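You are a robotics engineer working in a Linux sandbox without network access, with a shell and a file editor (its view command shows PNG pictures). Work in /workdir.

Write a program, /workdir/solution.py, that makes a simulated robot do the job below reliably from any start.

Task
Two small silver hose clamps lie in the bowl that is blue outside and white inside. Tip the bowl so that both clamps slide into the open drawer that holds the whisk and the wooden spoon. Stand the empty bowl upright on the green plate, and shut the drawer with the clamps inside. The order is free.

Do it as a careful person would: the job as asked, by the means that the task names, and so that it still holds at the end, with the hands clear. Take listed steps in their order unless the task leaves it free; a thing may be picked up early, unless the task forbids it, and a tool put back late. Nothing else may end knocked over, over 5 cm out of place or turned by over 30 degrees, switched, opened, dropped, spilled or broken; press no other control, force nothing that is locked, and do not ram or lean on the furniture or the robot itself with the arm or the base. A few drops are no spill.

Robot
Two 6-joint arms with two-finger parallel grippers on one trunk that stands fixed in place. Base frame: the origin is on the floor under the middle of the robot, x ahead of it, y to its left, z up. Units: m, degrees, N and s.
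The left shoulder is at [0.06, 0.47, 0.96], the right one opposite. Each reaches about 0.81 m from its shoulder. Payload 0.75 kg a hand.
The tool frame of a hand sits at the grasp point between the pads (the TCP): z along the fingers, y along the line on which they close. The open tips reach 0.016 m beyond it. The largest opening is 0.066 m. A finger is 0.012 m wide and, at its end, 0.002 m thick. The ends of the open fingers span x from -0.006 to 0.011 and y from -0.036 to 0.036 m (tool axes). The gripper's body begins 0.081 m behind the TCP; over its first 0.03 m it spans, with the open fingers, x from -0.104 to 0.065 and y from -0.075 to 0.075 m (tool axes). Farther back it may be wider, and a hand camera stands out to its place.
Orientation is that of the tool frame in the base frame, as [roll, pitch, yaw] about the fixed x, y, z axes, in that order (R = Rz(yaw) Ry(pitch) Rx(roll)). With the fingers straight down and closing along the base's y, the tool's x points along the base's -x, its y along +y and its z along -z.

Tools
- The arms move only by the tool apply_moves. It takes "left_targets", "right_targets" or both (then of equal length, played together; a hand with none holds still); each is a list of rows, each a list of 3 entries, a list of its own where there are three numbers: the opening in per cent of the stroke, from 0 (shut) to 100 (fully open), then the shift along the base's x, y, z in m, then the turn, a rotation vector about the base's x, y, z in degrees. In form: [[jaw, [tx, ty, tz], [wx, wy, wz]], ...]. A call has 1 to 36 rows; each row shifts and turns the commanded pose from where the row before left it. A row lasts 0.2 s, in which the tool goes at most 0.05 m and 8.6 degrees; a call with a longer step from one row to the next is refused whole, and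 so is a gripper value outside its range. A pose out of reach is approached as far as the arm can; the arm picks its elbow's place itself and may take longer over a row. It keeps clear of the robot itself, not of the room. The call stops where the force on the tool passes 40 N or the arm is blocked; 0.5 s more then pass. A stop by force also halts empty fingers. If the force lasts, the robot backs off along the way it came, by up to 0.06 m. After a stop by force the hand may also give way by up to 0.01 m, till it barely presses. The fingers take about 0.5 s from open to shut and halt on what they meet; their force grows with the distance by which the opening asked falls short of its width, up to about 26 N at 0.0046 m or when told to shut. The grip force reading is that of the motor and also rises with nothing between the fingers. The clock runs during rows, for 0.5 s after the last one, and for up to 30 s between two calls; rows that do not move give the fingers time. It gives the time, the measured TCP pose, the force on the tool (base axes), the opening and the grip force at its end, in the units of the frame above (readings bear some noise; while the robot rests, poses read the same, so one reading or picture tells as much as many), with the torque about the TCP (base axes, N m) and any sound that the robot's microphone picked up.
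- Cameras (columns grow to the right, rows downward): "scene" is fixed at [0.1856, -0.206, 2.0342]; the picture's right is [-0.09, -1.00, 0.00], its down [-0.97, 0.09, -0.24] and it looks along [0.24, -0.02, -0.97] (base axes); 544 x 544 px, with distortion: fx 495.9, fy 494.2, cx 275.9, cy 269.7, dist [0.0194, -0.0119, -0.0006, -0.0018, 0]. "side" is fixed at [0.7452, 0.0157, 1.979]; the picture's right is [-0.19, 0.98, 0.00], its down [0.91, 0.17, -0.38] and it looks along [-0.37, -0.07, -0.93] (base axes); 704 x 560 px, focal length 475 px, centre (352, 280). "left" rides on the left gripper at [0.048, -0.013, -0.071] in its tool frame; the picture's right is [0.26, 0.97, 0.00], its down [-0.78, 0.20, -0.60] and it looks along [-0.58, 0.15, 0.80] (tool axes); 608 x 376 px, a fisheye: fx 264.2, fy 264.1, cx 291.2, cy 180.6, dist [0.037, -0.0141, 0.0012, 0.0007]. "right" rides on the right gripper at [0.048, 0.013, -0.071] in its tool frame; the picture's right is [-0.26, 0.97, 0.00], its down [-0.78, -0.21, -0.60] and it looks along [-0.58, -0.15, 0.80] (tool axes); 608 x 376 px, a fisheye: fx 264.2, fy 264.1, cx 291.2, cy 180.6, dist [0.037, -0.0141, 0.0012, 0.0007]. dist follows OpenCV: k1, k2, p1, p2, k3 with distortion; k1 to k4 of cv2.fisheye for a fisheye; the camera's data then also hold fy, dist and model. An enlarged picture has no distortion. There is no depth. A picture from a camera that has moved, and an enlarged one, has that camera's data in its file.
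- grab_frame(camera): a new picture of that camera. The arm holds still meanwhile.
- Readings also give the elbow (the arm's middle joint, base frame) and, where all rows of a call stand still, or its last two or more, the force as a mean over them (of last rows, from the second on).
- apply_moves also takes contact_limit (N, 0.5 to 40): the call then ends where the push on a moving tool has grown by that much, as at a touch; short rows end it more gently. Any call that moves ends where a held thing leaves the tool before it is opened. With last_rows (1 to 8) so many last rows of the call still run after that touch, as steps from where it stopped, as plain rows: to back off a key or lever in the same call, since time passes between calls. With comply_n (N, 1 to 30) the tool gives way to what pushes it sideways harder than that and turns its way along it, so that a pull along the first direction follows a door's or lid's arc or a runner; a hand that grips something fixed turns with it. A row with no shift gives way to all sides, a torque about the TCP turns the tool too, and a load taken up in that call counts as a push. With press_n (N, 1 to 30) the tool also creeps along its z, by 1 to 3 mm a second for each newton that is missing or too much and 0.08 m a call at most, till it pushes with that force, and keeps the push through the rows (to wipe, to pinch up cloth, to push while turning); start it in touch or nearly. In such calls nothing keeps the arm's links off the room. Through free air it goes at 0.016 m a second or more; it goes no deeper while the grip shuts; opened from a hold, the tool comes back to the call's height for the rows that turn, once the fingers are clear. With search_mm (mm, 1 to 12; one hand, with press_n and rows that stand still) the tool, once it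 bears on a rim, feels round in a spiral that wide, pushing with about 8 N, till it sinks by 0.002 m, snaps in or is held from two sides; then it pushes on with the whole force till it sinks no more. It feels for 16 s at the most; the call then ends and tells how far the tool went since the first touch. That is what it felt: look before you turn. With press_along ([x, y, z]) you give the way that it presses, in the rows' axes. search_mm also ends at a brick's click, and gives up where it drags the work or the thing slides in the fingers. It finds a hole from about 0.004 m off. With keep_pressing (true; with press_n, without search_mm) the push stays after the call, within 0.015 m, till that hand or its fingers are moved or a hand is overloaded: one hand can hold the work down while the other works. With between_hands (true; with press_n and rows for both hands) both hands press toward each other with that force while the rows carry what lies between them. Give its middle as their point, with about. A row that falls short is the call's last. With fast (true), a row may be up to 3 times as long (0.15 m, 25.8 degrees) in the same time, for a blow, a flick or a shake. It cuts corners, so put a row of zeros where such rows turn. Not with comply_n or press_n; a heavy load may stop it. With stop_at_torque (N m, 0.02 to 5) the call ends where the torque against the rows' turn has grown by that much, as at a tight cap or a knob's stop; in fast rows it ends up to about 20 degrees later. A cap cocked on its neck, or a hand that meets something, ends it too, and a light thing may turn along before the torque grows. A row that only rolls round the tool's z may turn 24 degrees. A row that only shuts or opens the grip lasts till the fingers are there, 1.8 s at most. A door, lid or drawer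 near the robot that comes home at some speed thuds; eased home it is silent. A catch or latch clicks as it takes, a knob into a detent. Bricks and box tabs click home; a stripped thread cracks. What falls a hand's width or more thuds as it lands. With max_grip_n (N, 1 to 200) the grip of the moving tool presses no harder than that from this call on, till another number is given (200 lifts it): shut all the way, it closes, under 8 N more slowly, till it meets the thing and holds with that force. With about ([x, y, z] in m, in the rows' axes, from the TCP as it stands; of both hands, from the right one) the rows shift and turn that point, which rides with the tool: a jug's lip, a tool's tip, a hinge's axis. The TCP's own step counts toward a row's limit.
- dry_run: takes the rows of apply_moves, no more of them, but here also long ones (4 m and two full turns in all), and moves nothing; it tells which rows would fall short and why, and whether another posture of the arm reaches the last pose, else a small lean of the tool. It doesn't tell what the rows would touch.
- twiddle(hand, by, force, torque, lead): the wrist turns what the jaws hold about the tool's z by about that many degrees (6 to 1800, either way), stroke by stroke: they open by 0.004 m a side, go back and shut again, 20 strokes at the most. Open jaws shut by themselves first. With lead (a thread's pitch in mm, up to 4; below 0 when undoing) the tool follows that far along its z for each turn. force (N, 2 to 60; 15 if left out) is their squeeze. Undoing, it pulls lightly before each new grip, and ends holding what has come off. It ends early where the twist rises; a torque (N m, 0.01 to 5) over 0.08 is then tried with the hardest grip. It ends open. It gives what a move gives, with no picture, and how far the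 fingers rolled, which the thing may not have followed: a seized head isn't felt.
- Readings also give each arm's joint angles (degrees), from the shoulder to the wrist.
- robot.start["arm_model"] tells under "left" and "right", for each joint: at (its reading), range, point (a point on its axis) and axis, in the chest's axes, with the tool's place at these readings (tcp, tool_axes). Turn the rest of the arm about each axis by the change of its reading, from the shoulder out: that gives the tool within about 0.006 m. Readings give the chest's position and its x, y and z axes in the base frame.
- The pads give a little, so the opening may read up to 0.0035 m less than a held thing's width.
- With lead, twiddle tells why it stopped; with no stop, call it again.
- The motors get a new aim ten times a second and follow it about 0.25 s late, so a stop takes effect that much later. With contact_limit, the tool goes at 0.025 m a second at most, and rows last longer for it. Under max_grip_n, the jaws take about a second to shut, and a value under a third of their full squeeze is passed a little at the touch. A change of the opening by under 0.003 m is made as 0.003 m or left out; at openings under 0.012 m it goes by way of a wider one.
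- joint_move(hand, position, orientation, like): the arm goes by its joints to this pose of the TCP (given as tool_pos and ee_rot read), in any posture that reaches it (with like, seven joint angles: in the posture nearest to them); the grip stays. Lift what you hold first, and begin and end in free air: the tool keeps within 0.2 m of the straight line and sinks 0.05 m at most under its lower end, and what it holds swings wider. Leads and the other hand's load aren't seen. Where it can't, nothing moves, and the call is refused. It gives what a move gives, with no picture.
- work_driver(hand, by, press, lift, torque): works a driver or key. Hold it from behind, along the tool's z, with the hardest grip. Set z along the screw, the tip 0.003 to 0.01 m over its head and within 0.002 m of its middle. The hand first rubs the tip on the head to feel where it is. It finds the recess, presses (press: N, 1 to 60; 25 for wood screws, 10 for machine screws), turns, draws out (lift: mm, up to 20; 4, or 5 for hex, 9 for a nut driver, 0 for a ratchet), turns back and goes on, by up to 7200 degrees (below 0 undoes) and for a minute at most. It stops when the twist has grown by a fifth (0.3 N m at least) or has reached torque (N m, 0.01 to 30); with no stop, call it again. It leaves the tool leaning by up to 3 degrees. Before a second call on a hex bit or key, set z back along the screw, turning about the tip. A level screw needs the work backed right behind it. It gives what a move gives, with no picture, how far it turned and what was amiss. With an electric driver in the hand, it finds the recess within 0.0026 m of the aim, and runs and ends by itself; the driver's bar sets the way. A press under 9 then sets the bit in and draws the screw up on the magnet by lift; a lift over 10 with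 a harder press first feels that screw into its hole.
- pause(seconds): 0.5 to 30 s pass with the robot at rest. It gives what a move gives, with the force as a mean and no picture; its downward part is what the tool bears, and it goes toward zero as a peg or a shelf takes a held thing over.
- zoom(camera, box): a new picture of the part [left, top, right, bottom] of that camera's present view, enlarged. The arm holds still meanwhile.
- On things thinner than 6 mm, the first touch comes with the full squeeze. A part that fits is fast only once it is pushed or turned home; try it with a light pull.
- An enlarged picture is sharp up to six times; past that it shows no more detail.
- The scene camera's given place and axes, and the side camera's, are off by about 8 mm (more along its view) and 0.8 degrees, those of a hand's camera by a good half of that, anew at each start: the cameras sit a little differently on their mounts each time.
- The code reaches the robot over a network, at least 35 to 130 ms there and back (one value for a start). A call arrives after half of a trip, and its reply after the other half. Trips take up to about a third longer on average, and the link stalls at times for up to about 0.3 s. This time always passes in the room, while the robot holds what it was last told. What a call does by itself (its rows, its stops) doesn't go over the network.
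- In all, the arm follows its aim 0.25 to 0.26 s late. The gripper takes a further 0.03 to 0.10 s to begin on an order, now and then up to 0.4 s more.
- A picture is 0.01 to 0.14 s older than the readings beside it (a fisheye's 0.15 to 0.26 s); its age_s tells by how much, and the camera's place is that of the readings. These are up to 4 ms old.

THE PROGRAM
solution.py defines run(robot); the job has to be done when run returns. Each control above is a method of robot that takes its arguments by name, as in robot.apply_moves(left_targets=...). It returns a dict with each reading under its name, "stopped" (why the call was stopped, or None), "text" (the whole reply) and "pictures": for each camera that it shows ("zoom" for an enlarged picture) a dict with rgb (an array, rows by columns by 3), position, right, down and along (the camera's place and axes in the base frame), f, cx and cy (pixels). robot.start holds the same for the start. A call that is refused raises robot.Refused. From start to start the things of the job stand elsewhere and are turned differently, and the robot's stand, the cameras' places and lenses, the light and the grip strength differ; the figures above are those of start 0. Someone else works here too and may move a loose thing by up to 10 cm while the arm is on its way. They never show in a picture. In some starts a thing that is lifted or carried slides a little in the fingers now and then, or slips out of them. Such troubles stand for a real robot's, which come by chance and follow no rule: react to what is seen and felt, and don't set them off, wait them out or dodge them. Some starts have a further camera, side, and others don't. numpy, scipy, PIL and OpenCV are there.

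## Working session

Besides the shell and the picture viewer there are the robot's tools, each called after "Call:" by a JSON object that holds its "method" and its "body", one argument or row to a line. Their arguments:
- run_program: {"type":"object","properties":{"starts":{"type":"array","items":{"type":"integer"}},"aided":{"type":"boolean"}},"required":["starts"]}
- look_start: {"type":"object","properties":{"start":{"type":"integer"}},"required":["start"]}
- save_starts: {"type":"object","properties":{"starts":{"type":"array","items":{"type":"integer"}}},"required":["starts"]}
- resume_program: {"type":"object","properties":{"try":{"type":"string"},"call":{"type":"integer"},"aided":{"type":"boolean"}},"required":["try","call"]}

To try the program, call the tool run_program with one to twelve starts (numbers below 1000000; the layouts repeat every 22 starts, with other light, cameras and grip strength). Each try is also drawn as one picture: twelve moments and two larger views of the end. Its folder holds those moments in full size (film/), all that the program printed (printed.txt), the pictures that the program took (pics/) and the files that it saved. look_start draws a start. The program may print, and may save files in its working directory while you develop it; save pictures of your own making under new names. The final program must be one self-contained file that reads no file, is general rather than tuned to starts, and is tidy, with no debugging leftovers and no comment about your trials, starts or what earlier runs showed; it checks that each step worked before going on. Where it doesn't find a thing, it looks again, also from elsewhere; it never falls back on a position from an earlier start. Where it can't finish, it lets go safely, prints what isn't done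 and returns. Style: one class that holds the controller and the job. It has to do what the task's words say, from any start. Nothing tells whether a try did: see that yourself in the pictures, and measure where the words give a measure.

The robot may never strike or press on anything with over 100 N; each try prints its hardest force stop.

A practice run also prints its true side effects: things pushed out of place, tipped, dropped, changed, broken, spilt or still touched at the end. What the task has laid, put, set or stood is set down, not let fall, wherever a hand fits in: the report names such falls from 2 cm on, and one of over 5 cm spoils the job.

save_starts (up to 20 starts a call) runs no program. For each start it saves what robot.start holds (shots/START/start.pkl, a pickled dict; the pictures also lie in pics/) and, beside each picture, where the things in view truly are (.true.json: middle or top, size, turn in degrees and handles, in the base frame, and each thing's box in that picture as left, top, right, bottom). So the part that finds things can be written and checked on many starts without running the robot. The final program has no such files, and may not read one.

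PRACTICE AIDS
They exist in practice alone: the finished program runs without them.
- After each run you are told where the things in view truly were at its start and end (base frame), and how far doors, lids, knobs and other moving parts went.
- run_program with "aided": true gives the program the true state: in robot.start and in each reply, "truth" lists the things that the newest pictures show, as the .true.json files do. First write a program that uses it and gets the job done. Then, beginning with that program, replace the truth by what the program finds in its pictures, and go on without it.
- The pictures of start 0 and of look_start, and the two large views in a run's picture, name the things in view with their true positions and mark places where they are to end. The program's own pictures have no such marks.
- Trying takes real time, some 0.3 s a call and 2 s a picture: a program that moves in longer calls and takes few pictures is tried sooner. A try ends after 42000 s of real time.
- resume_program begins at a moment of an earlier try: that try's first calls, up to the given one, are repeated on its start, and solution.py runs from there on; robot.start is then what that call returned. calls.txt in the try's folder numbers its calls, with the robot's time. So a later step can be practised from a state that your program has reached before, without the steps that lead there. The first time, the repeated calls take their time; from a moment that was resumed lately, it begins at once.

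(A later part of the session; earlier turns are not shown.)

View /workdir/pics/b.png

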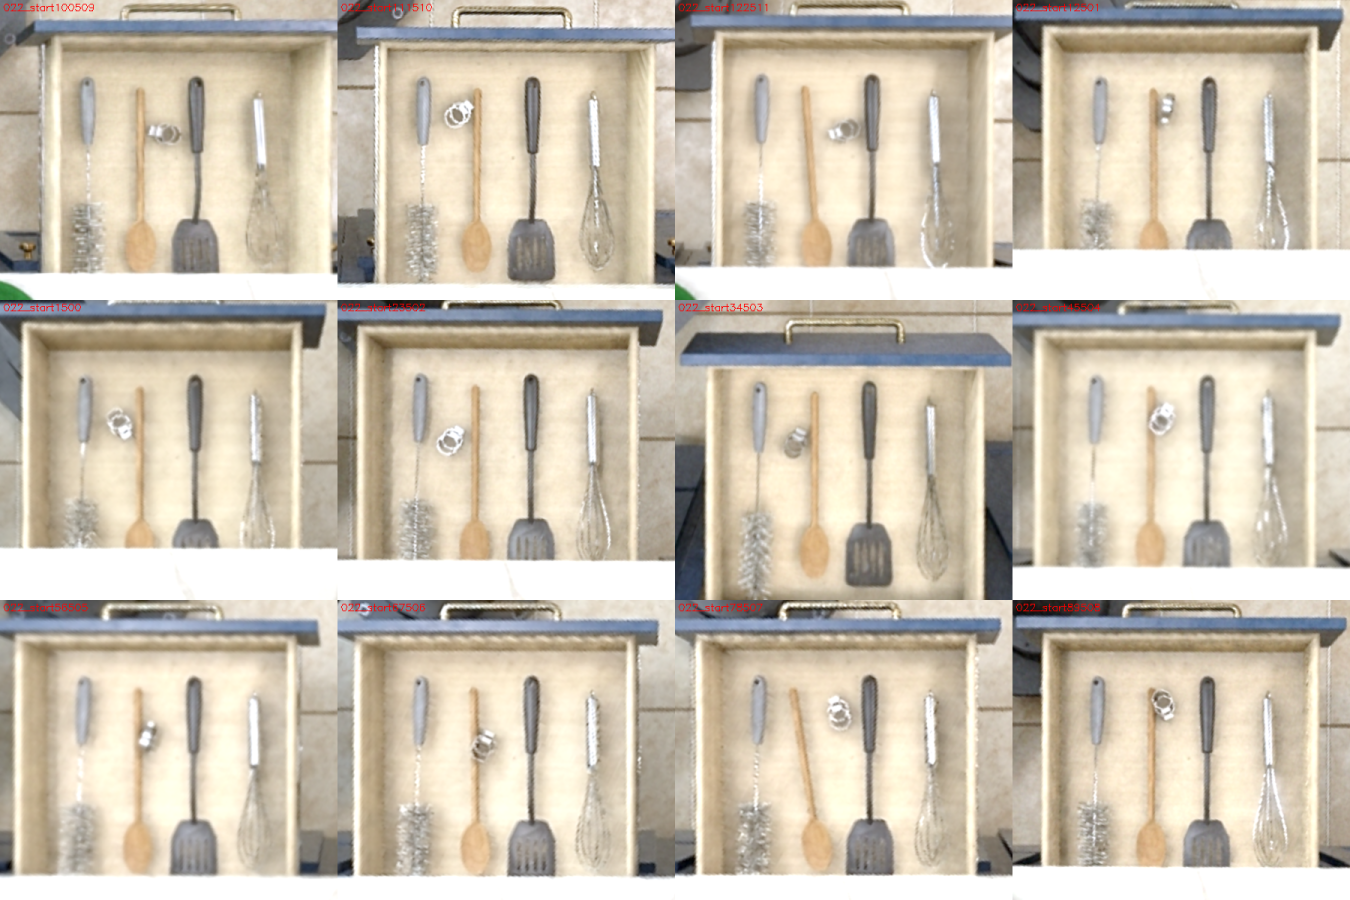

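View /workdir/pics/c.png

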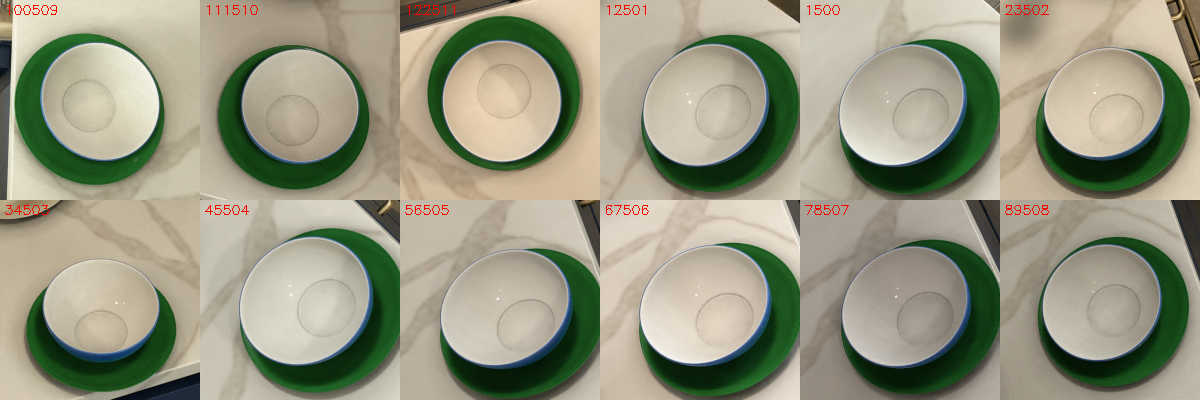

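View /workdir/runs/022_start122511/film.png

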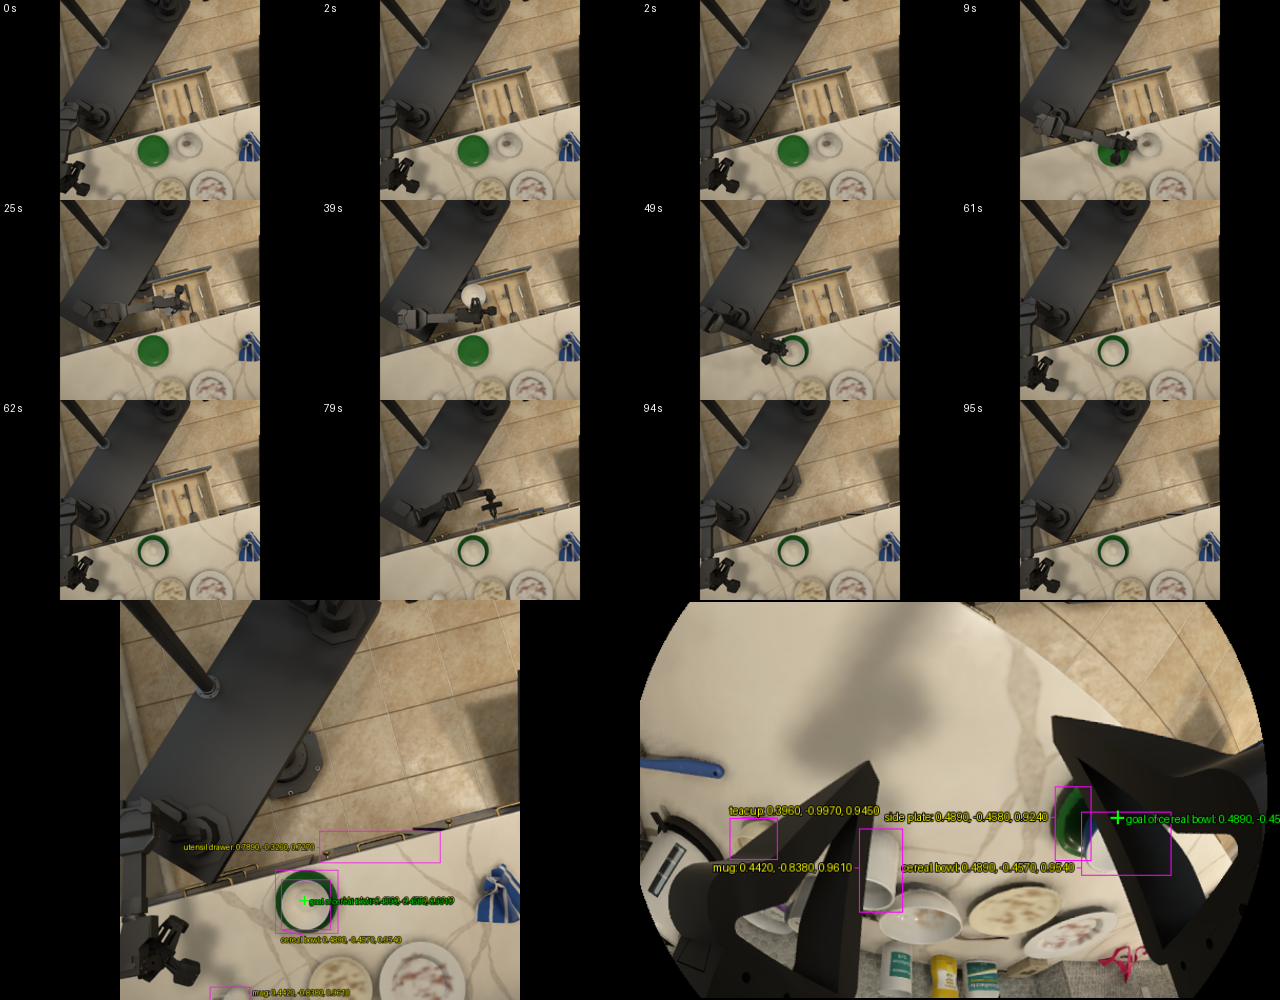

